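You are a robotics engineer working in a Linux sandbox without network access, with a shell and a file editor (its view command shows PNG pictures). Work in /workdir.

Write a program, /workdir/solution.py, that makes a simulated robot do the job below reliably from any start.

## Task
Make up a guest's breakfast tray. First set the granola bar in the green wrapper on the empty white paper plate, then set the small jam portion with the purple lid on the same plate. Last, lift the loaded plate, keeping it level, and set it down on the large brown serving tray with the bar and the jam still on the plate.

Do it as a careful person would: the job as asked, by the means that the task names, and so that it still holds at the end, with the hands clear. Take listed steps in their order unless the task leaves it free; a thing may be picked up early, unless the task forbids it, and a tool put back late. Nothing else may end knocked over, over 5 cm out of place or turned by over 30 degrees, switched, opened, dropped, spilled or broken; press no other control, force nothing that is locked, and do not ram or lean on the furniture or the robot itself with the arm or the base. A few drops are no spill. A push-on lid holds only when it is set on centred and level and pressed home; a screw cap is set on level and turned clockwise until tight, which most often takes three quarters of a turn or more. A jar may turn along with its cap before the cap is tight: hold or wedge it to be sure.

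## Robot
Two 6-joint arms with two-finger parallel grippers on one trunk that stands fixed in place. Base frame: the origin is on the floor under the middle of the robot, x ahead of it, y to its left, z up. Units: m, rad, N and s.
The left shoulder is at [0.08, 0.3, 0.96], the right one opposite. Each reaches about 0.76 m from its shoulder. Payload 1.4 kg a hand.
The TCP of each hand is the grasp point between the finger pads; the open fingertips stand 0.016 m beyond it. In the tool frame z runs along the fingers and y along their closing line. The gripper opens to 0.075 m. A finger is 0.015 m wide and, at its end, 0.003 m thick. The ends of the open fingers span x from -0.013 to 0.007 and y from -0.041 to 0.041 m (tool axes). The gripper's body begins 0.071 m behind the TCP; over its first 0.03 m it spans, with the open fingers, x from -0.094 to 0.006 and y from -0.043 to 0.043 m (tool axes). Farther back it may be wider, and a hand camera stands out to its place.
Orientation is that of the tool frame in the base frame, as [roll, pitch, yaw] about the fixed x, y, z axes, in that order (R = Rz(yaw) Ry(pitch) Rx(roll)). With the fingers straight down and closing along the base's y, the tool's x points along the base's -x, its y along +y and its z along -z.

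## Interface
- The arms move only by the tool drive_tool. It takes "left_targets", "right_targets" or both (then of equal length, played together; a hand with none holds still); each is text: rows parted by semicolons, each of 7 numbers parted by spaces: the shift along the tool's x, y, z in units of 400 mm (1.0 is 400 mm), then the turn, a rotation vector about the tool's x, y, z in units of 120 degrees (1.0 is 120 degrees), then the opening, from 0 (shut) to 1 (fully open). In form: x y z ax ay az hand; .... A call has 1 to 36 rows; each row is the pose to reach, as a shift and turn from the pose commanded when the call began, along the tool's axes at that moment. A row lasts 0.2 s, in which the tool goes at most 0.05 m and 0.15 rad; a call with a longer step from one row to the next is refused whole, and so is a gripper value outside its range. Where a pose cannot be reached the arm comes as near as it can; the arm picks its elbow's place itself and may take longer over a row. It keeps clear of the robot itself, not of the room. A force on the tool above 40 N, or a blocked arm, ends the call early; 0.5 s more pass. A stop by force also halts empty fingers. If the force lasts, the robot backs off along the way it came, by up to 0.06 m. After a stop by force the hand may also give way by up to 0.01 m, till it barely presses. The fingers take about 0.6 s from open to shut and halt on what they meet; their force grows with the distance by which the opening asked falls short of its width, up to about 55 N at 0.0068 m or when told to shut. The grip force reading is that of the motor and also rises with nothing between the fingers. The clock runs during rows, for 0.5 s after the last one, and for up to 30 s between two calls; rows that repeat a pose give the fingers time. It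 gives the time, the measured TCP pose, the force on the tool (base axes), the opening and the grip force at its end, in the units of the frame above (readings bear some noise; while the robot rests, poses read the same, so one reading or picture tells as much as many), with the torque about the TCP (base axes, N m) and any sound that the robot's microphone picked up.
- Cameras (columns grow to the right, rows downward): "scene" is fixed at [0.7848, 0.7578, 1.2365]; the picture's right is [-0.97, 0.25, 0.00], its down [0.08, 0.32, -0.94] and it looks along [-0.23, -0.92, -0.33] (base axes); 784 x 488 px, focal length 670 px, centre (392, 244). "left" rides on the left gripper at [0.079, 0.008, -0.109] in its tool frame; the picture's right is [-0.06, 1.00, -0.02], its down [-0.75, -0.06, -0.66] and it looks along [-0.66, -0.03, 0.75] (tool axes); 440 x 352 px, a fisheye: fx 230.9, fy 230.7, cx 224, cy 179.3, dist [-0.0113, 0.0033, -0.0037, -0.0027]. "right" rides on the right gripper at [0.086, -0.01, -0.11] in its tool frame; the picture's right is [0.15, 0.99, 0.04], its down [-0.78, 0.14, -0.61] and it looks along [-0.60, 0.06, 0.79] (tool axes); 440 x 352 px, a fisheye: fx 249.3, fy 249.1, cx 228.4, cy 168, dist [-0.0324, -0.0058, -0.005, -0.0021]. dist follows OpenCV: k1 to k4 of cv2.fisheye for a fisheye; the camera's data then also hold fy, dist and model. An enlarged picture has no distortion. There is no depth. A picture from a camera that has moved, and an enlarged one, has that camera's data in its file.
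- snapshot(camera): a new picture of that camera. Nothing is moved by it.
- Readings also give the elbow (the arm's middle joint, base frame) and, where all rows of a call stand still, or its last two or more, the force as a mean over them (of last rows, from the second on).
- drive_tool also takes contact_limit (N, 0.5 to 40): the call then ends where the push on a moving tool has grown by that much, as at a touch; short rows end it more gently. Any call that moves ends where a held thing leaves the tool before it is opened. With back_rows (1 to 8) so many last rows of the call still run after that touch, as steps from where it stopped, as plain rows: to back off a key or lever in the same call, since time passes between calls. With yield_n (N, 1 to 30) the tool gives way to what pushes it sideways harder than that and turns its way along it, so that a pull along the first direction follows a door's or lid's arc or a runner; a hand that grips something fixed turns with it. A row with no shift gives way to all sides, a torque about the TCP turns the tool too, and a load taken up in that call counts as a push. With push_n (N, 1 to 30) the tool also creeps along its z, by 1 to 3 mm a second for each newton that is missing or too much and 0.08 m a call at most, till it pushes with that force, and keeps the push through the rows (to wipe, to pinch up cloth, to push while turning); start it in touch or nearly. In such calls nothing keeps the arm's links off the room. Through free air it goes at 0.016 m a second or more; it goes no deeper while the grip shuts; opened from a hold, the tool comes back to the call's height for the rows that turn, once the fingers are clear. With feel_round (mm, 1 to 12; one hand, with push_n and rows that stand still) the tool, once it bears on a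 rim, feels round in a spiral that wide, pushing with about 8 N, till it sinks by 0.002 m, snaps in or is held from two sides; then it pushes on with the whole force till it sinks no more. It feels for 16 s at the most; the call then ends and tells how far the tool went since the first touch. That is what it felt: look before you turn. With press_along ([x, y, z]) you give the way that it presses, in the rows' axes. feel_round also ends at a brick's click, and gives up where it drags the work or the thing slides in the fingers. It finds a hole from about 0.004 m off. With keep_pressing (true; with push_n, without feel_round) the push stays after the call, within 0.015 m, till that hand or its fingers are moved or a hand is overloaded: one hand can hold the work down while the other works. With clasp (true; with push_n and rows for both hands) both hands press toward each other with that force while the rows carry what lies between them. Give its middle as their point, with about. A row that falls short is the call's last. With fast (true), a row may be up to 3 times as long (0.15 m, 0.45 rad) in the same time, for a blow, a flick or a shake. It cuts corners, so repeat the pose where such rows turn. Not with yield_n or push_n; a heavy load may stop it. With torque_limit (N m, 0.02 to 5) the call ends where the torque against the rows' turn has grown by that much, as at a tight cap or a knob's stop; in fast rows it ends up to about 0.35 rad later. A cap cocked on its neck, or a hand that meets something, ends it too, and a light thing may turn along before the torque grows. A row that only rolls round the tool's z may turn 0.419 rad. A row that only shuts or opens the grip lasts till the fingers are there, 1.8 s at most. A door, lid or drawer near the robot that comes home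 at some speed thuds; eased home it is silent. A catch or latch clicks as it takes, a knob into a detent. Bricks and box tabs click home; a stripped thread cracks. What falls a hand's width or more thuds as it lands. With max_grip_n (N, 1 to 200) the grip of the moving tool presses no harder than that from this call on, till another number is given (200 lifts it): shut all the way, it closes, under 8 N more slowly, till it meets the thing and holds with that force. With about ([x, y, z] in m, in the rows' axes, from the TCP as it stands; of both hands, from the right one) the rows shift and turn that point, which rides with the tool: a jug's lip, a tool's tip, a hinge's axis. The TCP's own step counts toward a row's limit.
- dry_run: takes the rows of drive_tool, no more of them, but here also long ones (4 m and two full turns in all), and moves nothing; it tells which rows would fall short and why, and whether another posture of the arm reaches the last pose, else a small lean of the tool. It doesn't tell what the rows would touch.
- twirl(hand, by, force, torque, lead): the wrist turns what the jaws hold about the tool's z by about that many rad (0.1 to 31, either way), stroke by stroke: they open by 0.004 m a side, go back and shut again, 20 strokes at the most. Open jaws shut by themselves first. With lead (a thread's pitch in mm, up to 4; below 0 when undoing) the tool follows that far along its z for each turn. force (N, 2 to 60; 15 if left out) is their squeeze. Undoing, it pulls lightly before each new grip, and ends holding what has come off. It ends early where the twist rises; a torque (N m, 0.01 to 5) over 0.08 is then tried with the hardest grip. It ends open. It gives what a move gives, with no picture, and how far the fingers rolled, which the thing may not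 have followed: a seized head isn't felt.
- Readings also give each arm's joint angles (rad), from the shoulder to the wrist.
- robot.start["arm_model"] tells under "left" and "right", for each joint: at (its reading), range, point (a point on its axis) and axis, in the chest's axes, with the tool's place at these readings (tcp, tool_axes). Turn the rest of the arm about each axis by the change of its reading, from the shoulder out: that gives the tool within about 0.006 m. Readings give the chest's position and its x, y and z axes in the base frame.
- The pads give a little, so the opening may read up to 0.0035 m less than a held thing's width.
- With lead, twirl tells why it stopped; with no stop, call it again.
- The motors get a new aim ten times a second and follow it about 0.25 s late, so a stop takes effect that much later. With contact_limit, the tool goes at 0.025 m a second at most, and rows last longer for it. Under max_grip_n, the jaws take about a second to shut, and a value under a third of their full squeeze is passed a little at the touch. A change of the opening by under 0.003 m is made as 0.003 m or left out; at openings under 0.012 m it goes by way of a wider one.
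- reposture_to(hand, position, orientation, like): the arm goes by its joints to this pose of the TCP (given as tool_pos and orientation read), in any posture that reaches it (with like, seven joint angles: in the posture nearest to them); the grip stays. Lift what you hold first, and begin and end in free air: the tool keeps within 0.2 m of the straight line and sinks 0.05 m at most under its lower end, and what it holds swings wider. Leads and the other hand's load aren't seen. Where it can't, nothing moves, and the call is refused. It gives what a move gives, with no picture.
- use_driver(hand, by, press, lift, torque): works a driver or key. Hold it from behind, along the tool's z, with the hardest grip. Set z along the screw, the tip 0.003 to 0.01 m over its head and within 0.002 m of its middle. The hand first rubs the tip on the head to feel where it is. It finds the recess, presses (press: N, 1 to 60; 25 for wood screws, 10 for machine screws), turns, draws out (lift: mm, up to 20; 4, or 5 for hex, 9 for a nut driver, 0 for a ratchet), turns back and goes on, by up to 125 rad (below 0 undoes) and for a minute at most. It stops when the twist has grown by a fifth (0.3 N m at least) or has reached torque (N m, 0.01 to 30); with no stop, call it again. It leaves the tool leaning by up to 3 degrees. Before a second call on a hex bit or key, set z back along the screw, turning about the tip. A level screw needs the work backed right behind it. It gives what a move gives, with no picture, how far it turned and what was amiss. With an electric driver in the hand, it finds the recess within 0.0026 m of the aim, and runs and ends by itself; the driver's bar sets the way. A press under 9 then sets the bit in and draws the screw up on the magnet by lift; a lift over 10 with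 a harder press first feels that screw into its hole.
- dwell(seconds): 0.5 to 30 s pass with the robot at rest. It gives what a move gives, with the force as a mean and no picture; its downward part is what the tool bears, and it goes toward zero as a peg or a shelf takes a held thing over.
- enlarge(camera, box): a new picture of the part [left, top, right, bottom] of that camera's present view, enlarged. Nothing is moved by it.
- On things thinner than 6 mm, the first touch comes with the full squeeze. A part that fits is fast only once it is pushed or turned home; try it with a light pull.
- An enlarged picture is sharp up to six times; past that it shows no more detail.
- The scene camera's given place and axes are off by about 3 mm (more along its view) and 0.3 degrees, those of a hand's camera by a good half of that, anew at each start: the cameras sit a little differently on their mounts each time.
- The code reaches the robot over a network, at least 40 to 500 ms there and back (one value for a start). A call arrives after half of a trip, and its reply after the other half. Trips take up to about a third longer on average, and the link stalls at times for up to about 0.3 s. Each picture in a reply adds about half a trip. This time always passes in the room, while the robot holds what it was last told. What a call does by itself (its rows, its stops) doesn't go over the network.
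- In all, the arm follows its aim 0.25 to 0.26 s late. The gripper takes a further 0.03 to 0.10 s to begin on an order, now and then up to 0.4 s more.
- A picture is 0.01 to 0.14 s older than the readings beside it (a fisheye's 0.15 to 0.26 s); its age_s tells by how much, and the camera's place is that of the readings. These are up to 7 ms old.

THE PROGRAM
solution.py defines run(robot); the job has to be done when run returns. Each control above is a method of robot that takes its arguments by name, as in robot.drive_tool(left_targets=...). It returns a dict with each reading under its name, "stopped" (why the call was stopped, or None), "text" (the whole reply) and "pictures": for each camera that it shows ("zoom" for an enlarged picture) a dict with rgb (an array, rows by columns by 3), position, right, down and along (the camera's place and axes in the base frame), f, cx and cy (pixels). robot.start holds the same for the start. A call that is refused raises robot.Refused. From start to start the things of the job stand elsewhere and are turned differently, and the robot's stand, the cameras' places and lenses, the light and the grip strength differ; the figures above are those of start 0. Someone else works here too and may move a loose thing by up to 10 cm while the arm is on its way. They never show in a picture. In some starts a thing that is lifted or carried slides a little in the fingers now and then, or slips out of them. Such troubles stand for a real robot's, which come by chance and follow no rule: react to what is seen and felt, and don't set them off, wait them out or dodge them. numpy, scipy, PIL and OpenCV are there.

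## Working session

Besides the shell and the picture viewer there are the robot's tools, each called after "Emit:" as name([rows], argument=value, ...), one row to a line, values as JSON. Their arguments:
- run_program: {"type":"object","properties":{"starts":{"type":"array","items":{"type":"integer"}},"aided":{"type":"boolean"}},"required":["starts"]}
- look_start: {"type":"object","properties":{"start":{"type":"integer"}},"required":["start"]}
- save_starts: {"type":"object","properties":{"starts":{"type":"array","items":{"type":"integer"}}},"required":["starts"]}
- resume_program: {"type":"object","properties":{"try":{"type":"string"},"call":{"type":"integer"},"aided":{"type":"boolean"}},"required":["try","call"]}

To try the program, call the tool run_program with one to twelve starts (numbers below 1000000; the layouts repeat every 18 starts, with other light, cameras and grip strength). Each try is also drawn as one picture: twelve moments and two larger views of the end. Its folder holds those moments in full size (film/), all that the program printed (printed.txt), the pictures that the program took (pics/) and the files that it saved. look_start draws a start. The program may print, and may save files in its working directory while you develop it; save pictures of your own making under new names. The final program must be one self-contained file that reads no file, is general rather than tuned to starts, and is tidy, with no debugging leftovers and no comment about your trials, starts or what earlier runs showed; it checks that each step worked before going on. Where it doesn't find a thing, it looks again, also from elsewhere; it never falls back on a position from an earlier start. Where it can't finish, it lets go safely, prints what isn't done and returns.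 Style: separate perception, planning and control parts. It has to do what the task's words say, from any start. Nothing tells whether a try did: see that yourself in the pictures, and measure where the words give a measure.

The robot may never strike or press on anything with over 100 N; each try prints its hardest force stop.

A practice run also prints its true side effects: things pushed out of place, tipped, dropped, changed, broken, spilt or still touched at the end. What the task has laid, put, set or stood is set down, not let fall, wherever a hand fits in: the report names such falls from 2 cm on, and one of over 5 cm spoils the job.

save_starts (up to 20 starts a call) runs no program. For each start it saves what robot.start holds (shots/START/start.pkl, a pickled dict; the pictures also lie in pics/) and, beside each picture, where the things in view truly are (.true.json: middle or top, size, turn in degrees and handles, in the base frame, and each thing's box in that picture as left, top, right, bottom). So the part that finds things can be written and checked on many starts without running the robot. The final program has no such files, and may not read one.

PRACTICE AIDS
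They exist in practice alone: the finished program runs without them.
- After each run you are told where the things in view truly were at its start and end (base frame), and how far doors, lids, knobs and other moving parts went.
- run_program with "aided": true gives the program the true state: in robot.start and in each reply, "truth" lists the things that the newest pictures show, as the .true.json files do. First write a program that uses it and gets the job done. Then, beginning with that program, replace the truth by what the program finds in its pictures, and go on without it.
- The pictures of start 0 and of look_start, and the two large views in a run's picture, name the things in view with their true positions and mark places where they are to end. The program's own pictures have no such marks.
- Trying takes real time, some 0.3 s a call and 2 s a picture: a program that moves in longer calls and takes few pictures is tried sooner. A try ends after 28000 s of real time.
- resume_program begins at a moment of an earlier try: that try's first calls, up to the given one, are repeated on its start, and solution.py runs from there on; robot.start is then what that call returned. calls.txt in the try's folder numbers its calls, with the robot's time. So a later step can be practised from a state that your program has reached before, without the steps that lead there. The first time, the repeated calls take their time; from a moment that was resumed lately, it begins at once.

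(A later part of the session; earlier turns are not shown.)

```bash
cd /workdir/dev; cat src/a_geometry.py src/b_perception.py
```

```text
"""Set the granola bar and the jam on the paper plate, then the plate on the serving tray.

The arms' readings are off by several degrees, so every approach is guided by the hand's own
camera: the outlines of the things in a picture tell where the hand truly is against them.
"""
from contextlib import suppress
from dataclasses import dataclass, replace
from itertools import product

import cv2
import numpy as np
from scipy.optimize import least_squares
from scipy.spatial.transform import Rotation

# ======================================================================================
# Geometry
# ======================================================================================

AHEAD, LEFT, UP = np.eye(3)
FINGERS_DOWN = np.diag([-1.0, 1.0, -1.0])
DEG = np.pi / 180


def turn(vector):
    """Rotation matrix of a rotation vector (or a stack of them)."""
    return Rotation.from_rotvec(vector).as_matrix()


def rotvec(matrix):
    return Rotation.from_matrix(matrix).as_rotvec()


def unit(v):
    return v / (np.linalg.norm(v, axis=-1, keepdims=True) + 1e-12)


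def heading(angle):
    return np.stack([np.cos(angle), np.sin(angle), np.zeros(np.shape(angle))], axis=-1)


def bearing(v):
    return np.arctan2(v[1], v[0])


def span(v):
    """Level length of a vector."""
    return np.hypot(v[..., 0], v[..., 1])


def wrap(angle, period=2 * np.pi):
    return (angle + period / 2) % period - period / 2


@dataclass
class Pose:
    """A rigid frame: its origin and its axes as columns."""
    p: np.ndarray
    R: np.ndarray

    def __call__(self, points):
        return np.asarray(points) @ self.R.T + self.p

    def __matmul__(self, other):
        return Pose(self(other.p), self.R @ other.R)

    def inverse(self):
        return Pose(-self.R.T @ self.p, self.R.T)

    def shifted(self, by):
        return Pose(self.p + by, self.R)

    def dipped(self, angle, pivot):
        """The pose turned about a point so that its z axis points lower by this angle."""
        dip = turn(angle * unit(np.cross(UP, self.R[:, 2])))
        return Pose(pivot + dip @ (self.p - pivot), dip @ self.R)

    def distance(self, other):
        """How far apart two poses are; a turn counts by the arc of a short lever."""
        return max(np.linalg.norm(other.p - self.p), 0.33 * np.linalg.norm(rotvec(self.R.T @ other.R)))

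    def toward(self, other, part):
        return Pose(self.p + part * (other.p - self.p),
                    self.R @ turn(part * rotvec(self.R.T @ other.R)))


class Kinematics:
    """Closed-form model of one arm: a swivel, three parallel hinges and a two-joint wrist."""
    JOINTS = [0, 1, 3, 4, 5, 6]

    def __init__(self, start, side):
        model, chest = start["arm_model"][side], np.array(start["chest position"])
        self.rest = np.array(model["at"])[self.JOINTS]
        self.limits = np.array(model["range"])[self.JOINTS]
        self.points = np.array(model["point"])[self.JOINTS] + chest
        self.axes = unit(np.array(model["axis"])[self.JOINTS])
        self.tool = Pose(np.array(model["tcp"]) + chest, turn(rotvec(np.array(model["tool_axes"]).T)))
        self.base = self.points[0]
        points, axes = self.points, self.axes
        wrist = points[4] + axes[4] * ((points[5] - points[4]) @ axes[4])
        self.wrist = self.tool.inverse()(wrist)
        self.links = np.linalg.norm(np.diff([*points[1:4], wrist], axis=0), axis=1)
        along = self.tool.R[:, 2]
        self.signs = np.sign([axes[0, 2], 1, 1, 1, axes[4] @ np.cross(along, axes[1]), axes[5] @ along])
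        self.zero = np.zeros(6)
        self.zero = self.rest - self.solve(self.tool.p, self.tool.R)[0]

    def solve(self, p, R):
        """Joint angles for tool poses (stacks allowed), and the reach that is left to spare."""
        upper, fore, hand = self.links
        wrist = p + R @ self.wrist - self.base
        swivel = np.arctan2(wrist[..., 1], wrist[..., 0])
        local = turn(-swivel[..., None] * UP) @ R
        slope = np.arctan2(local[..., 0, 2], local[..., 2, 2]) % (2 * np.pi)
        out = span(wrist) - hand * np.sin(slope) - span(self.points[1] - self.base)
        high = wrist[..., 2] - hand * np.cos(slope) - (self.points[1] - self.base)[2]
        reach = np.hypot(out, high)
        elbow = np.arccos(np.clip((reach ** 2 - upper ** 2 - fore ** 2) / (2 * upper * fore), -1, 1))
        shoulder = np.arctan2(out, high) - np.arctan2(fore * np.sin(elbow), upper + fore * np.cos(elbow))
        pin = np.sin(slope)[..., None] * local[..., 2, :] - np.cos(slope)[..., None] * local[..., 0, :]
        angles = np.stack([swivel, shoulder, elbow, slope - shoulder - elbow,
                           np.arcsin(np.clip(local[..., 1, 2], -1, 1)),
                           np.arctan2(pin[..., 1], -pin[..., 0])], axis=-1)
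        return self.zero + self.signs * angles, upper + fore - reach

    def slack(self, p, R):
        """About how many metres the poses lie inside what the arm can do (below 0: outside)."""
        angles, spare = self.solve(p, R)
        room = np.minimum(angles - self.limits[:, 0], self.limits[:, 1] - angles).min(axis=-1)
        return np.minimum(spare, 0.15 * room)


# The gripper, in tool axes. A finger's corners are given with y counted from its inner face.
FULL_OPENING = 0.075
FINGERTIP = np.array([[x, y, 0.016] for x in (-0.004, 0.007) for y in (0, 0.003)])
FINGER = np.array([*FINGERTIP, [0.007, 0, -0.06], [0.007, 0.028, -0.06], [0.007, 0.028, -0.047],
                   [-0.05, 0.028, -0.05], [-0.06, 0, -0.06]])
PALM = np.array(list(product((-0.094, 0.008), (-0.055, 0.055), (-0.05, -0.13))))


def finger_points(corners, width):
    """These corners on both fingers at the given opening, one array a finger."""
    return [(corners + LEFT * width / 2) * [1, side, 1] for side in (1, -1)]


# ======================================================================================
# Perception
# ======================================================================================

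PLATE_RADIUS, PLATE_WELL, PLATE_HEIGHT, PLATE_FLOOR = 0.1075, 0.074, 0.017, 0.006
TRAY_SIZE, TRAY_WALL, TRAY_FLOOR = np.array([0.4, 0.3, 0.018]), 0.014, 0.008
BAR_SIZE = np.array([0.109, 0.034, 0.0155])
JAM_SIZE = np.array([0.0505, 0.037, 0.014])
RING = 60
FAINT, BOLD = 0.003, 0.025      # edges on white and others: change of brightness, as a share per pixel
UNSEEN = 0.2                    # what a hidden stretch of an edge counts for
REVERSED = 0.7                  # and one whose shading is the other way round, as on white against white


def plate_shape():
    """The plate's rim."""
    return np.array([PLATE_RADIUS * heading(k * 2 * np.pi / RING) + PLATE_HEIGHT * UP for k in range(RING)])


def tray_shape(corner=0.025):
    """The tray's rim, then its foot."""
    ring = []
    for k, signs in enumerate([(1, 1, 2), (-1, 1, 2), (-1, -1, 2), (1, -1, 2)]):
        centre = (TRAY_SIZE / 2 - [corner, corner, 0]) * signs
        ring += [centre + corner * heading(a * DEG) for a in np.linspace(90 * k, 90 * k + 90, 7)]
    ring = np.array(ring + ring[:1])
    way = np.r_[0, np.cumsum(span(np.diff(ring, axis=0)))]
    even = np.linspace(0, way[-1], RING, endpoint=False)
    rim = np.stack([np.interp(even, way, ring[:, k]) for k in range(3)], axis=1)
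    return np.concatenate([rim, rim * [*(1 - 2 * TRAY_WALL / TRAY_SIZE[:2]), 0]])


def bar_shape(rounding=0.007):
    ball = unit(np.array([d for d in product((0, 0.45, 1), repeat=3) if max(d) == 1]))
    corner = BAR_SIZE / 2 - rounding + rounding * ball
    return np.concatenate([corner * signs for signs in product((-1, 1), repeat=3)]) + UP * BAR_SIZE / 2


def jam_shape():
    return np.array([JAM_SIZE * [x, y, 1] for x in (-0.5, 0.5) for y in (-0.5, 0.5)])


X, Y, Z, YAW, SCALE, TILT_X, TILT_Y = range(7)


def placed(shape, state):
    """A shape's points in the base frame, for one state or a stack of them."""
    state = np.asarray(state)
    tilt = np.stack([state[..., TILT_X], state[..., TILT_Y], 0 * state[..., X]], axis=-1)
    axes = turn(tilt) @ turn(state[..., YAW, None] * UP)
    return state[..., None, :3] + state[..., SCALE, None, None] * (shape @ np.swapaxes(axes, -1, -2))


class View:
    """One picture with its camera."""
    BINS = 24

    def __init__(self, picture):
        self.data = picture
        self.rgb = picture["rgb"].astype(np.float32)
        self.size = np.array(self.rgb.shape[1::-1])
        self.camera = Pose(np.array(picture["position"]),
                           np.array([picture[k] for k in ("right", "down", "along")]).T)
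        self.focal = np.array([picture["f"], picture.get("fy", picture["f"])])
        self.centre = np.array([picture["cx"], picture["cy"]])
        self.fisheye = picture.get("model") == "fisheye"
        self.hidden = np.ones(self.rgb.shape[:2], np.uint8)
        self.hidden[3:-3, 3:-3] = 0
        if self.fisheye:
            unlit = (cv2.blur(self.rgb.max(axis=2), (5, 5)) < 9).astype(np.uint8)
            self.hidden |= cv2.dilate(unlit, np.ones((13, 13), np.uint8))
        self.burnt = cv2.erode(cv2.blur(self.rgb.min(axis=2), (3, 3)), np.ones((5, 5), np.uint8)) > 249
        self.brightness = np.log(cv2.GaussianBlur(self.rgb.mean(axis=2), (0, 0), 1.0) + 20)
        self.edge_maps = {}

    def project(self, points):
        d = (points - self.camera.p) @ self.camera.R
        off = span(d) + 1e-9
        angle = np.arctan2(off, d[..., 2])
        if self.fisheye:
            radius = angle * np.polyval([*self.data["dist"][::-1], 1], np.minimum(angle, 1.2) ** 2)
        else:
            radius = np.tan(np.minimum(angle, 1.4))
        return self.centre + self.focal * d[..., :2] * (radius / off)[..., None]

    def rays(self, pixels):
        """Unit directions (base frame) through these pixels."""
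        flat = (np.asarray(pixels, float) - self.centre) / self.focal
        radius = span(flat) + 1e-9
        if self.fisheye:
            table = np.linspace(0, 1.2, 100)
            angle = np.interp(radius, table * np.polyval([*self.data["dist"][::-1], 1], table ** 2), table)
        else:
            angle = np.arctan(radius)
        sideways = flat * (np.sin(angle) / radius)[..., None]
        return np.concatenate([sideways, np.cos(angle)[..., None]], axis=-1) @ self.camera.R.T

    def index(self, pixels):
        whole = np.clip(np.rint(pixels), 0, self.size - 1).astype(int)
        return whole[..., 1], whole[..., 0]

    def shows(self, pixels):
        return self.hidden[self.index(pixels)] == 0

    def shows_edges(self, pixels):
        return self.shows(pixels) & ~self.burnt[self.index(pixels)]

    def hide(self, points, margin=5):
        """Mark the picture of a convex body as covering what lies behind it."""
        hull = cv2.convexHull(np.rint(self.project(points)).astype(np.int32))
        cv2.fillConvexPoly(self.hidden, hull, 1)
        cv2.polylines(self.hidden, [hull], True, 1, 2 * margin)

    def sharp_falls(self, way, faintest):
        """How clearly the picture darkens in a sharp step along a direction, and against it.

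        Soft shadows do not count, and faint steps only where the picture is about white.
        """
        normal, tangent = heading(way)[:2], heading(way + np.pi / 2)[:2]
        offsets = np.stack(np.meshgrid(*[np.arange(-7, 8)] * 2), axis=-1)
        streak = np.exp(-(offsets @ normal / 0.7) ** 2 - (offsets @ tangent / 4) ** 2)
        fall = np.stack(np.gradient(cv2.filter2D(-self.brightness, -1, streak / streak.sum()))[::-1], axis=-1)
        across = fall @ normal
        step = np.rint(4 * normal[::-1]).astype(int)
        beside = (np.roll(across, step, (0, 1)) + np.roll(across, -step, (0, 1))) / 2
        sharp = np.clip(np.abs(across) - np.sign(across) * beside, 0, np.abs(across))
        darkness = np.quantile(self.brightness, 0.95) - self.brightness
        needed = np.clip(FAINT * np.exp(3 * darkness), faintest, BOLD)
        clear = sharp ** 2 / (sharp ** 2 + needed ** 2) * (unit(fall) @ normal) ** 16
        return clear * (across > 0), clear * (across < 0)

    def edges(self, spread, faintest):
        """For each direction, how clearly the picture darkens that way within `spread` pixels."""
        if (spread, faintest) not in self.edge_maps:
            if spread == 0:
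                halves = [self.sharp_falls(k * 2 * np.pi / self.BINS, faintest) for k in range(self.BINS // 2)]
                maps = np.concatenate(list(zip(*halves)))
            else:
                disc = cv2.getStructuringElement(cv2.MORPH_ELLIPSE, (2 * spread + 1,) * 2)
                maps = [cv2.GaussianBlur(cv2.dilate(cv2.GaussianBlur(m, (0, 0), 1.2), disc), (0, 0), spread / 2)
                        for m in self.edges(0, faintest)]
            self.edge_maps[spread, faintest] = np.array(maps, np.float32)
        return self.edge_maps[spread, faintest]


def outward(ring):
    """Outward normals of closed rings of pixels."""
    along = unit(np.roll(ring, -1, axis=-2) - np.roll(ring, 1, axis=-2))
    normals = along[..., ::-1] * [1, -1]
    facing = (normals * (ring - ring.mean(axis=-2, keepdims=True))).sum(axis=(-1, -2), keepdims=True)
    return normals * np.sign(facing)


def silhouette(pixels):
    """The outer edge of one ring of pixels, or of two rings that lie one over the other."""
    upper, lower = pixels[..., :RING, :], pixels[..., RING:, :]
    if not lower.size:
        return upper
    return np.where(((lower - upper) * outward(upper)).sum(axis=-1, keepdims=True) > 0, lower, upper)


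def ring_score(view, ring, polarity, spread):
    """The share of a ring that runs along edges: darker outside (polarity 1) or inside (-1)."""
    normals = polarity * outward(ring)
    bins = np.rint(np.arctan2(normals[..., 1], normals[..., 0]) * view.BINS / (2 * np.pi)).astype(int)
    edges = view.edges(spread, FAINT if polarity > 0 else BOLD)
    due, reversed_ = (edges[((bins + k) % view.BINS, *view.index(ring))] for k in (0, view.BINS // 2))
    return np.where(view.shows_edges(ring), np.maximum(due, REVERSED * (polarity > 0) * reversed_), UNSEEN).mean(axis=-1)


def best_guess(score, unknowns, tries):
    """The z, taken as about standard normal, with the best score(z, spread): coarse to fine, by sampling."""
    random = np.random.default_rng(0)
    guesses = random.normal(size=(tries, unknowns)) * random.uniform(0.4, 1.3, (tries, 1))
    for spread, keep in ((8, 100), (8, 60), (4, 40), (4, 30), (2, 25), (2, 20), (1, 15), (1, 15), (0, 15), (0, 15)):
        best = guesses[np.argsort(0.002 * (guesses ** 2).sum(axis=1) - score(guesses, spread))[:keep]]
        a, b, c = best[random.integers(keep, size=(3, 700))]
        jitter = (spread + 1) * 10 ** random.uniform(-3, -1.5, (700, 1)) * random.normal(size=a.shape)
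        guesses = np.concatenate([best, a + np.maximum(random.uniform(-0.3, 0.8, (700, 1)), 0) * (b - c) + jitter])
    return guesses[0]


class EdgeMatch:
    """Points of a brightness edge that lie near a ring of pixels."""
    NOISE = 1.5

    def __init__(self, view, ring, polarity, reach):
        self.normals = outward(ring)
        steps = np.arange(-reach - 1, reach + 1.01, 0.25)
        tangents = self.normals[:, ::-1] * [-1, 1]
        grid = ring[:, None] + steps[:, None] * self.normals[:, None]
        profile = np.mean([cv2.remap(view.brightness, (grid + k * tangents[:, None]).astype(np.float32), None,
                                     cv2.INTER_CUBIC) for k in range(-3, 4)], axis=0)
        fall = polarity * (profile[:, :-8] - profile[:, 8:]) / 2
        fall = np.maximum(fall, -REVERSED ** 2 * (polarity > 0) * fall)
        peak = fall.argmax(axis=1)
        self.pixels = ring + steps[4:-4][peak, None] * self.normals
        self.used = ((peak > 0) & (peak < fall.shape[1] - 1) & (fall.max(axis=1) > FAINT)
                     & view.shows(self.pixels) & view.shows(ring))

    def errors(self, pixels):
        return ((silhouette(pixels) - self.pixels) * self.normals).sum(axis=1)[self.used]


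class PatchMatch:
    """The convex outline of a patch of colour, as its extent in each of many directions."""
    NOISE = 3.0
    WAYS = np.array([heading(a * DEG)[:2] for a in range(0, 360, 10)])

    def __init__(self, view, outline):
        self.outline = outline
        extent = outline @ self.WAYS.T
        self.extent = extent.max(axis=0)
        covered = cv2.dilate(view.hidden, np.ones((5, 5), np.uint8))[view.index(outline)] > 0
        self.used = ~((extent > self.extent - 0.5) & covered[:, None]).any(axis=0)
        self.middle = (outline.min(axis=0) + outline.max(axis=0)) / 2

    def errors(self, pixels):
        """Where the patch runs into something that hides it, the thing may reach farther."""
        beyond = (pixels @ self.WAYS.T).max(axis=0) - self.extent
        return np.where(self.used, beyond, np.minimum(beyond, 0))

    def mean_error(self, pixels):
        return np.abs(self.errors(pixels)).sum() / self.used.sum()


def colour_patches(view, colour, white):
    """Outlines of the green or purple patches in a picture, given the counter's colour in it."""
    rgb = cv2.GaussianBlur(view.rgb, (0, 0), 0.7) / white
    red, green, blue = np.moveaxis(rgb, 2, 0)
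    if colour == "green":
        tint = green - np.maximum(red, blue)
        sure = tint > 0.03 + 0.16 * green
    else:
        tint = (0.4 * red + 0.6 * blue) - green
        balanced = (red - green > 0.3 * (blue - green)) & (blue - green > 0.55 * (red - green))
        sure = (tint > 0.03 + 0.09 * green) & balanced
    sure = cv2.morphologyEx((sure & (view.hidden == 0)).astype(np.uint8), cv2.MORPH_CLOSE, np.ones((5, 5), np.uint8))
    count, labels, boxes, _ = cv2.connectedComponentsWithStats(sure)
    patches = []
    for label in 1 + np.argsort(-boxes[1:, 4])[:8]:
        left, top, wide, tall, area = boxes[label]
        if area < 20:
            break
        window = np.s_[max(top - 4, 0):top + tall + 4, max(left - 4, 0):left + wide + 4]
        core = (labels[window] == label).astype(np.uint8)
        cue = tint[window] / (rgb[window].mean(axis=2) + 0.6)
        level = 0.4 * np.median(cue[core > 0])
        cue = cue * cv2.dilate(core, np.ones((5, 5), np.uint8))
        fine = cv2.resize(cue.astype(np.float32), None, fx=4, fy=4, interpolation=cv2.INTER_LINEAR) > level
        hull = cv2.convexHull(cv2.findNonZero(fine.astype(np.uint8)))[:, 0]
        patches.append(PatchMatch(view, (hull - 1.5) / 4 + [window[1].start, window[0].start]))
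    return [patch for patch in patches if patch.used.mean() > 0.4]
```

```bash
cd /workdir/dev; cat src/c_world.py
```

```text
@dataclass(eq=False)
class Thing:
    """A thing of the job. Dishes are told by their edge's polarity, food by its colour."""
    name: str
    shape: np.ndarray
    size: np.ndarray
    polarity: int = 0
    colour: str = ""
    scale_doubt: float = 0.005
    state: np.ndarray = None

    @property
    def place(self):
        """The middle of its foot."""
        return self.state[:3]

    @property
    def pose(self):
        return Pose(self.place, turn([*self.state[TILT_X:], 0]) @ turn(self.state[YAW] * UP))


class Eye:
    """A camera, with an estimate of how it is tilted (about x and y) and raised against its readings."""

    def __init__(self, name, doubt):
        self.name, self.error, self.doubt = name, np.zeros(3), np.diag(np.square(doubt))

    def truly(self, pose):
        return Pose(pose.p + self.error[2] * UP, turn(self.error * [1, 1, 0]) @ pose.R)

    def as_read(self, pose):
        return Pose(pose.p - self.error[2] * UP, turn(self.error * [-1, -1, 0]) @ pose.R)

    def age(self, joint_travel):
        """The error drifts as the arm changes its posture."""
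        self.doubt = self.doubt + np.diag(np.square([0.9 * DEG, 0.9 * DEG, 0.005])) * min(0.1 + joint_travel, 2)


@dataclass
class Sighting:
    """A thing in one picture: its expected state, the doubt about that, and what the picture says."""
    thing: Thing
    expected: np.ndarray
    doubt: np.ndarray
    state: np.ndarray
    match: object = None


class Reader:
    """Finds things in one view, together with the error of the camera that took it."""

    def __init__(self, view, eye, pivot, counter):
        self.view, self.eye, self.pivot = view, eye, pivot
        self.root = np.linalg.cholesky(eye.doubt)
        self.error, self.doubt, self.misfit, self.found = eye.error, eye.doubt, 0.0, []
        self.white = self.counter_colour(counter)

    def counter_colour(self, height):
        """The colour that the white counter has in this picture."""
        grid = WORK_MIDDLE + WORK_HALF * np.array(list(product(np.linspace(-0.4, 1, 20), np.linspace(-1, 1, 60))))
        pixels = self.pixels(np.c_[grid, np.full(len(grid), height)], self.error)
        pixels = pixels[self.view.shows(pixels)]
        colours = self.view.rgb[self.view.index(pixels)] if len(pixels) > 20 else self.view.rgb.reshape(-1, 3)
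        light = colours.min(axis=1)
        return np.median(colours[light >= np.median(light)], axis=0) + 1

    def pixels(self, points, error):
        raised = error[..., None, 2:] * UP
        return self.view.project((points - self.pivot - raised) @ turn(error * [1, 1, 0]) + self.pivot)

    def outline(self, sighting, error):
        return self.pixels(placed(sighting.thing.shape, sighting.state), error)

    def on_level(self, pixels, height):
        """Where the rays through these pixels meet a level plane."""
        tilt = turn(self.error * [1, 1, 0])
        origin = self.pivot + tilt @ (self.view.camera.p - self.pivot) + self.error[2] * UP
        rays = self.view.rays(pixels) @ tilt.T
        return origin + rays * (height - origin[2]) / np.minimum(rays[..., 2:], -1e-3)

    def adjust(self, sightings, error):
        """Fit the sightings' states and the camera's error. Gives that error, its doubt and the misfit."""
        free = [s.doubt > 0 for s in sightings]

        def residuals(z):
            error, parts = self.eye.error + self.root @ z[:3], [z]
            for s, mask, part in zip(sightings, free, np.split(z[3:], np.cumsum(np.sum(free, axis=1)))):
                s.state = s.expected.copy()
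                s.state[mask] += s.doubt[mask] * part
                off = s.match.errors(self.outline(s, error))
                parts.append(off / s.match.NOISE / (1 + (2 * off / s.match.NOISE) ** 2) ** 0.25)
            return np.concatenate(parts)

        guess = [np.linalg.solve(self.root, error - self.eye.error)]
        guess += [(s.state - s.expected)[mask] / s.doubt[mask] for s, mask in zip(sightings, free)]
        fit = least_squares(residuals, np.concatenate(guess), method="lm", xtol=1e-5, ftol=1e-5)
        residuals(fit.x)
        doubt = self.root @ np.linalg.inv(fit.jac.T @ fit.jac)[:3, :3] @ self.root.T
        return self.eye.error + self.root @ fit.x[:3], doubt, fit.cost

    def find_dish(self, thing, plan):
        """Go through the steps of a search till a dish's edge is found clearly, else take the best find.

        The farther a find lies from where the dish was, the clearer it has to be.
        """
        finds = []
        for expected, doubt, tries in plan:
            sighting, misfit, shown, traced = self.trace_dish(thing, expected, doubt, tries)
            moved = 0.11 if thing.state is None else span(sighting.state - thing.state)
            merit = traced - max(0.22, 0.35 * shown) - np.interp(moved, [0.02, 0.11, 0.16], [0, 0.08, 0.3])
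            trace(thing.name, "shown", shown, "traced", traced, "merit", merit, sighting.state[:2])  #DBG
            if merit > 0:
                finds.append((merit, sighting, misfit))
                if traced > 0.7 * shown:
                    break
        return any(self.accept(sighting, misfit) for _, sighting, misfit in sorted(finds, key=lambda f: -f[0]))

    def trace_dish(self, thing, expected, doubt, tries):
        """Fit a dish's edge around its expected state.

        Gives the sighting, its misfit, and the shares of that edge that could show and that do.
        """
        view, spread = self.view, np.diag(doubt)[doubt > 0]

        def unpack(z):
            return expected + z[..., 3:] @ spread, self.error + z[..., :3] @ np.linalg.cholesky(self.doubt).T

        def score(z, blur):
            state, error = unpack(z)
            ring = silhouette(self.pixels(placed(thing.shape, state), error))
            spokes = ring - ring.mean(axis=1, keepdims=True)
            inner, outer, radii = ring - 0.15 * spokes, ring + 0.15 * spokes, span(spokes)
            inside, outside = whiteness[view.index(inner)], whiteness[view.index(outer)]
            shade = inside if thing.polarity > 0 else (1 - inside) * outside
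            right_shade = np.where(view.shows(inner), 0.4 + 0.6 * shade, 1).mean(axis=1)
            not_edge_on = np.interp(radii.min(axis=1) / radii.max(axis=1), [0.05, 0.2], [0, 1])
            return ring_score(view, ring, thing.polarity, blur) * right_shade * not_edge_on * in_work_area(state)

        whiteness = np.interp((view.rgb / self.white).min(axis=2), [0.4, 0.9], [0, 1])
        state, error = unpack(best_guess(score, 3 + len(spread), tries))
        sighting = Sighting(thing, expected, doubt, state)
        for reach in (3, 2):
            sighting.match = EdgeMatch(view, silhouette(self.outline(sighting, error)), thing.polarity, reach)
            error, _, misfit = self.adjust([sighting], error)
        ring = silhouette(self.outline(sighting, error))
        traced = ring_score(view, ring, thing.polarity, 0) - UNSEEN * (1 - view.shows(ring).mean())
        return sighting, misfit, view.shows_edges(ring).mean(), traced

    def still_there(self, food):
        """Whether a patch of its colour covers about the outline that a piece of food should have."""
        outline = self.pixels(placed(food.shape, food.state), self.error)
        offs = [patch.mean_error(outline) for patch in colour_patches(self.view, food.colour, self.white)]
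        trace("still there?", np.array(offs))  #DBG
        return min(offs, default=np.inf) < 10

    def find_food(self, thing, resting):
        """Look for a colour patch of the thing's size and shape; resting(place) is how it would lie there."""
        options = []
        for patch in colour_patches(self.view, thing.colour, self.white):
            top = resting(thing, self.pivot)[0][Z] + 0.8 * thing.size[2]
            place = self.on_level(patch.middle, top)
            if not in_work_area(place):
                continue
            expected, doubt = resting(thing, place)
            footprint = self.on_level(patch.outline, top)[:, :2].astype(np.float32)
            _, (one, other), angle = cv2.minAreaRect(footprint)
            if not 0.5 < max(one, other) / thing.size[0] < 4:
                continue
            for yaw in (angle, angle + 90):
                state = expected + np.eye(7)[YAW] * yaw * DEG
                sighting = Sighting(thing, state, doubt, state, patch)
                error, _, misfit = self.adjust([sighting], self.error)
                off = patch.mean_error(self.outline(sighting, error))
                trace(thing.name, place, "misfit", misfit, "off", off, np.ptp(patch.outline, axis=0))  #DBG
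                if misfit < 15 and off < 0.5 + 0.02 * np.ptp(patch.outline, axis=0).max():
                    options.append((misfit, sighting))
        return any(self.accept(sighting, misfit) for misfit, sighting in sorted(options, key=lambda o: o[0]))

    def accept(self, sighting, misfit_alone):
        """Add a sighting, if it agrees with the others on where the counter is."""
        error, doubt, misfit = self.adjust([*self.found, sighting], self.error)
        trace(sighting.thing.name, "accept?", misfit - self.misfit - misfit_alone, "alone", misfit_alone)  #DBG
        if misfit > self.misfit + misfit_alone + 15:
            return False
        self.found.append(sighting)
        self.error, self.doubt, self.misfit = error, doubt, misfit
        return True

    def commit(self):
        """Fit all that was found at once, and keep the result. Gives the things seen."""
        if self.found:
            self.eye.error, self.eye.doubt, _ = self.adjust(self.found, self.error)
        for s in self.found:
            s.thing.state = s.state
            if any(other.thing.polarity for other in self.found):
                s.thing.scale_doubt = min(s.thing.scale_doubt, 0.025)
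        return {s.thing for s in self.found}


WORK_MIDDLE, WORK_HALF = np.array([0.62, 0.0]), np.array([0.28, 0.68])


def in_work_area(place):
    return (np.abs(place[..., :2] - WORK_MIDDLE) < WORK_HALF).all(axis=-1)


class World:
    """What is known of the counter and the four things on it."""

    def __init__(self, shoulder_height):
        self.plate = Thing("plate", plate_shape(), np.array([2 * PLATE_RADIUS] * 2 + [PLATE_HEIGHT]), polarity=1)
        self.tray = Thing("tray", tray_shape(), TRAY_SIZE, polarity=-1, scale_doubt=0.01)
        self.bar = Thing("granola bar", bar_shape(), BAR_SIZE, colour="green", scale_doubt=0.02)
        self.jam = Thing("jam portion", jam_shape(), JAM_SIZE, colour="purple", scale_doubt=0.06)
        self.food = [self.bar, self.jam]
        self.counter = shoulder_height - 0.1

    def ground(self, points, dishes=None):
        """The height of what lies under these points: counter, tray or plate."""
        height = np.full(points.shape[:-1], self.counter)
        for dish in (self.tray, self.plate) if dishes is None else dishes:
            if dish.state is None:
                continue
            inset = self.inset(dish, points)
            wall, floor = (PLATE_RADIUS - PLATE_WELL, PLATE_FLOOR) if dish is self.plate else (TRAY_WALL, TRAY_FLOOR)
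            top = dish.place[2] + np.interp(inset, [0, wall], [dish.size[2], floor])
            height = np.where(inset >= 0, np.maximum(top, height), height)
        return height

    def inset(self, thing, points):
        """How far inside a thing's edge these points lie, seen from above."""
        local = (points - thing.place) @ turn(thing.state[YAW] * UP)
        if thing is self.plate:
            return PLATE_RADIUS - span(local)
        beyond = np.abs(local[..., :2]) - thing.state[SCALE] * thing.size[:2] / 2
        return -span(np.maximum(beyond, 0)) - np.minimum(beyond.max(axis=-1), 0)

    def lies_on(self, thing, dish, wholly=False):
        """Whether a thing is known to lie on a dish. Food may jut over the rim, unless `wholly` is asked."""
        if thing.state is None or dish.state is None:
            return False
        if wholly or thing is self.plate:
            return self.inset(dish, placed(thing.shape, thing.state)).min() > -0.003
        return self.inset(dish, thing.place) > 0.014

    def resting(self, food, place):
        """The state of a piece of food that lies at this place, and the doubt about it."""
        height = float(self.ground(place))
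        scale = 1.0 if food.state is None or food is self.bar else food.state[SCALE]
        on_dish = height > self.counter
        lift, tilt = (0.003, 3 * DEG) if on_dish else (0.001, 0)
        return (np.array([*place[:2], height, 0, scale, 0, 0]),
                np.array([0.1, 0.1, lift, 1, food.scale_doubt, tilt, tilt]))

    def load_of(self, dish):
        return [food for food in self.food if self.lies_on(food, dish)]

    def carry_plate(self, place):
        """Take it that the plate has come to this place, with its load."""
        by = place - self.plate.place
        for thing in (*self.load_of(self.plate), self.plate):
            thing.state[:3] += by

    def search_plan(self, dish, thorough):
        """Where to look for a dish, nearest first: expected state, doubt and number of samples."""
        turns, lift, tilt = dish is self.tray, 0, 0
        if dish.state is not None:
            last = np.array([*dish.place[:2], self.counter, dish.state[YAW], 1, 0, 0])
            if dish is self.plate and self.lies_on(dish, self.tray):
                last[Z], lift, tilt = self.counter + TRAY_FLOOR, 0.002, DEG
            elif dish is self.plate and self.tray.state is not None and self.inset(self.tray, dish.place) > -0.094:
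                last[Z], lift, tilt = self.counter + TRAY_FLOOR, 0.008, 5 * DEG
            yield last, np.array([0.015, 0.015, lift, 0.05 * turns, dish.scale_doubt, tilt, tilt]), 3000
            if thorough:
                yield last, np.array([0.07, 0.07, lift, 0.3 * turns, dish.scale_doubt, tilt, tilt]), 25000
        if thorough:
            anywhere = np.array([*WORK_MIDDLE, self.counter, 0, 1, 0, 0])
            doubt = np.array([*0.6 * WORK_HALF, 0, 1.5 * turns, dish.scale_doubt, 0, 0])
            yield anywhere, doubt, 40000

    def read(self, view, eye, pivot, wanted, ignored=()):
        """Update the things that this view shows; those wanted are sought everywhere. Gives those seen."""
        reader = Reader(view, eye, pivot, self.counter)
        riders = {food: food.place - self.plate.place for food in self.load_of(self.plate)}
        for dish in [self.plate] + [self.tray] * (self.tray in wanted):
            if dish not in ignored and reader.find_dish(dish, self.search_plan(dish, dish in wanted)):
                dish.state = reader.found[-1].state
        for food in self.food:
            if food not in ignored:
                reader.find_food(food, self.resting)
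        seen = reader.commit()
        for food in set(riders) - seen:
            food.state[:3] = self.plate.place + riders[food]
        record(self, reader, wanted, ignored, None)  #DBG
        return seen

    def read_held_plate(self, view, hand, held):
        """The plate's pose in tool axes: `held`, unless it is clearly seen to have swivelled or slid in the pinch."""
        about_pinch = (hand @ held).shifted(-hand.p)
        plate = replace(self.plate, shape=about_pinch(self.plate.shape))
        reader = Reader(view, Eye("hand", [0.2 * DEG, 0.2 * DEG, 0.001]), hand.p, self.counter)
        doubt = np.array([0.004, 0.004, 0.003, 4 * DEG, 0, 2.5 * DEG, 2.5 * DEG])
        sighting, _, shown, traced = reader.trace_dish(plate, np.array([*hand.p, 0, 1, 0, 0]), doubt, 3000)
        plate.state = sighting.state
        reader.found = [sighting]; trace("held shown", shown, "traced", traced); record(self, reader, [], [], (hand.p, hand.R, held.p, held.R))  #DBG
        return hand.inverse() @ plate.pose @ about_pinch if traced > max(0.5 * shown, 0.25) else held
```

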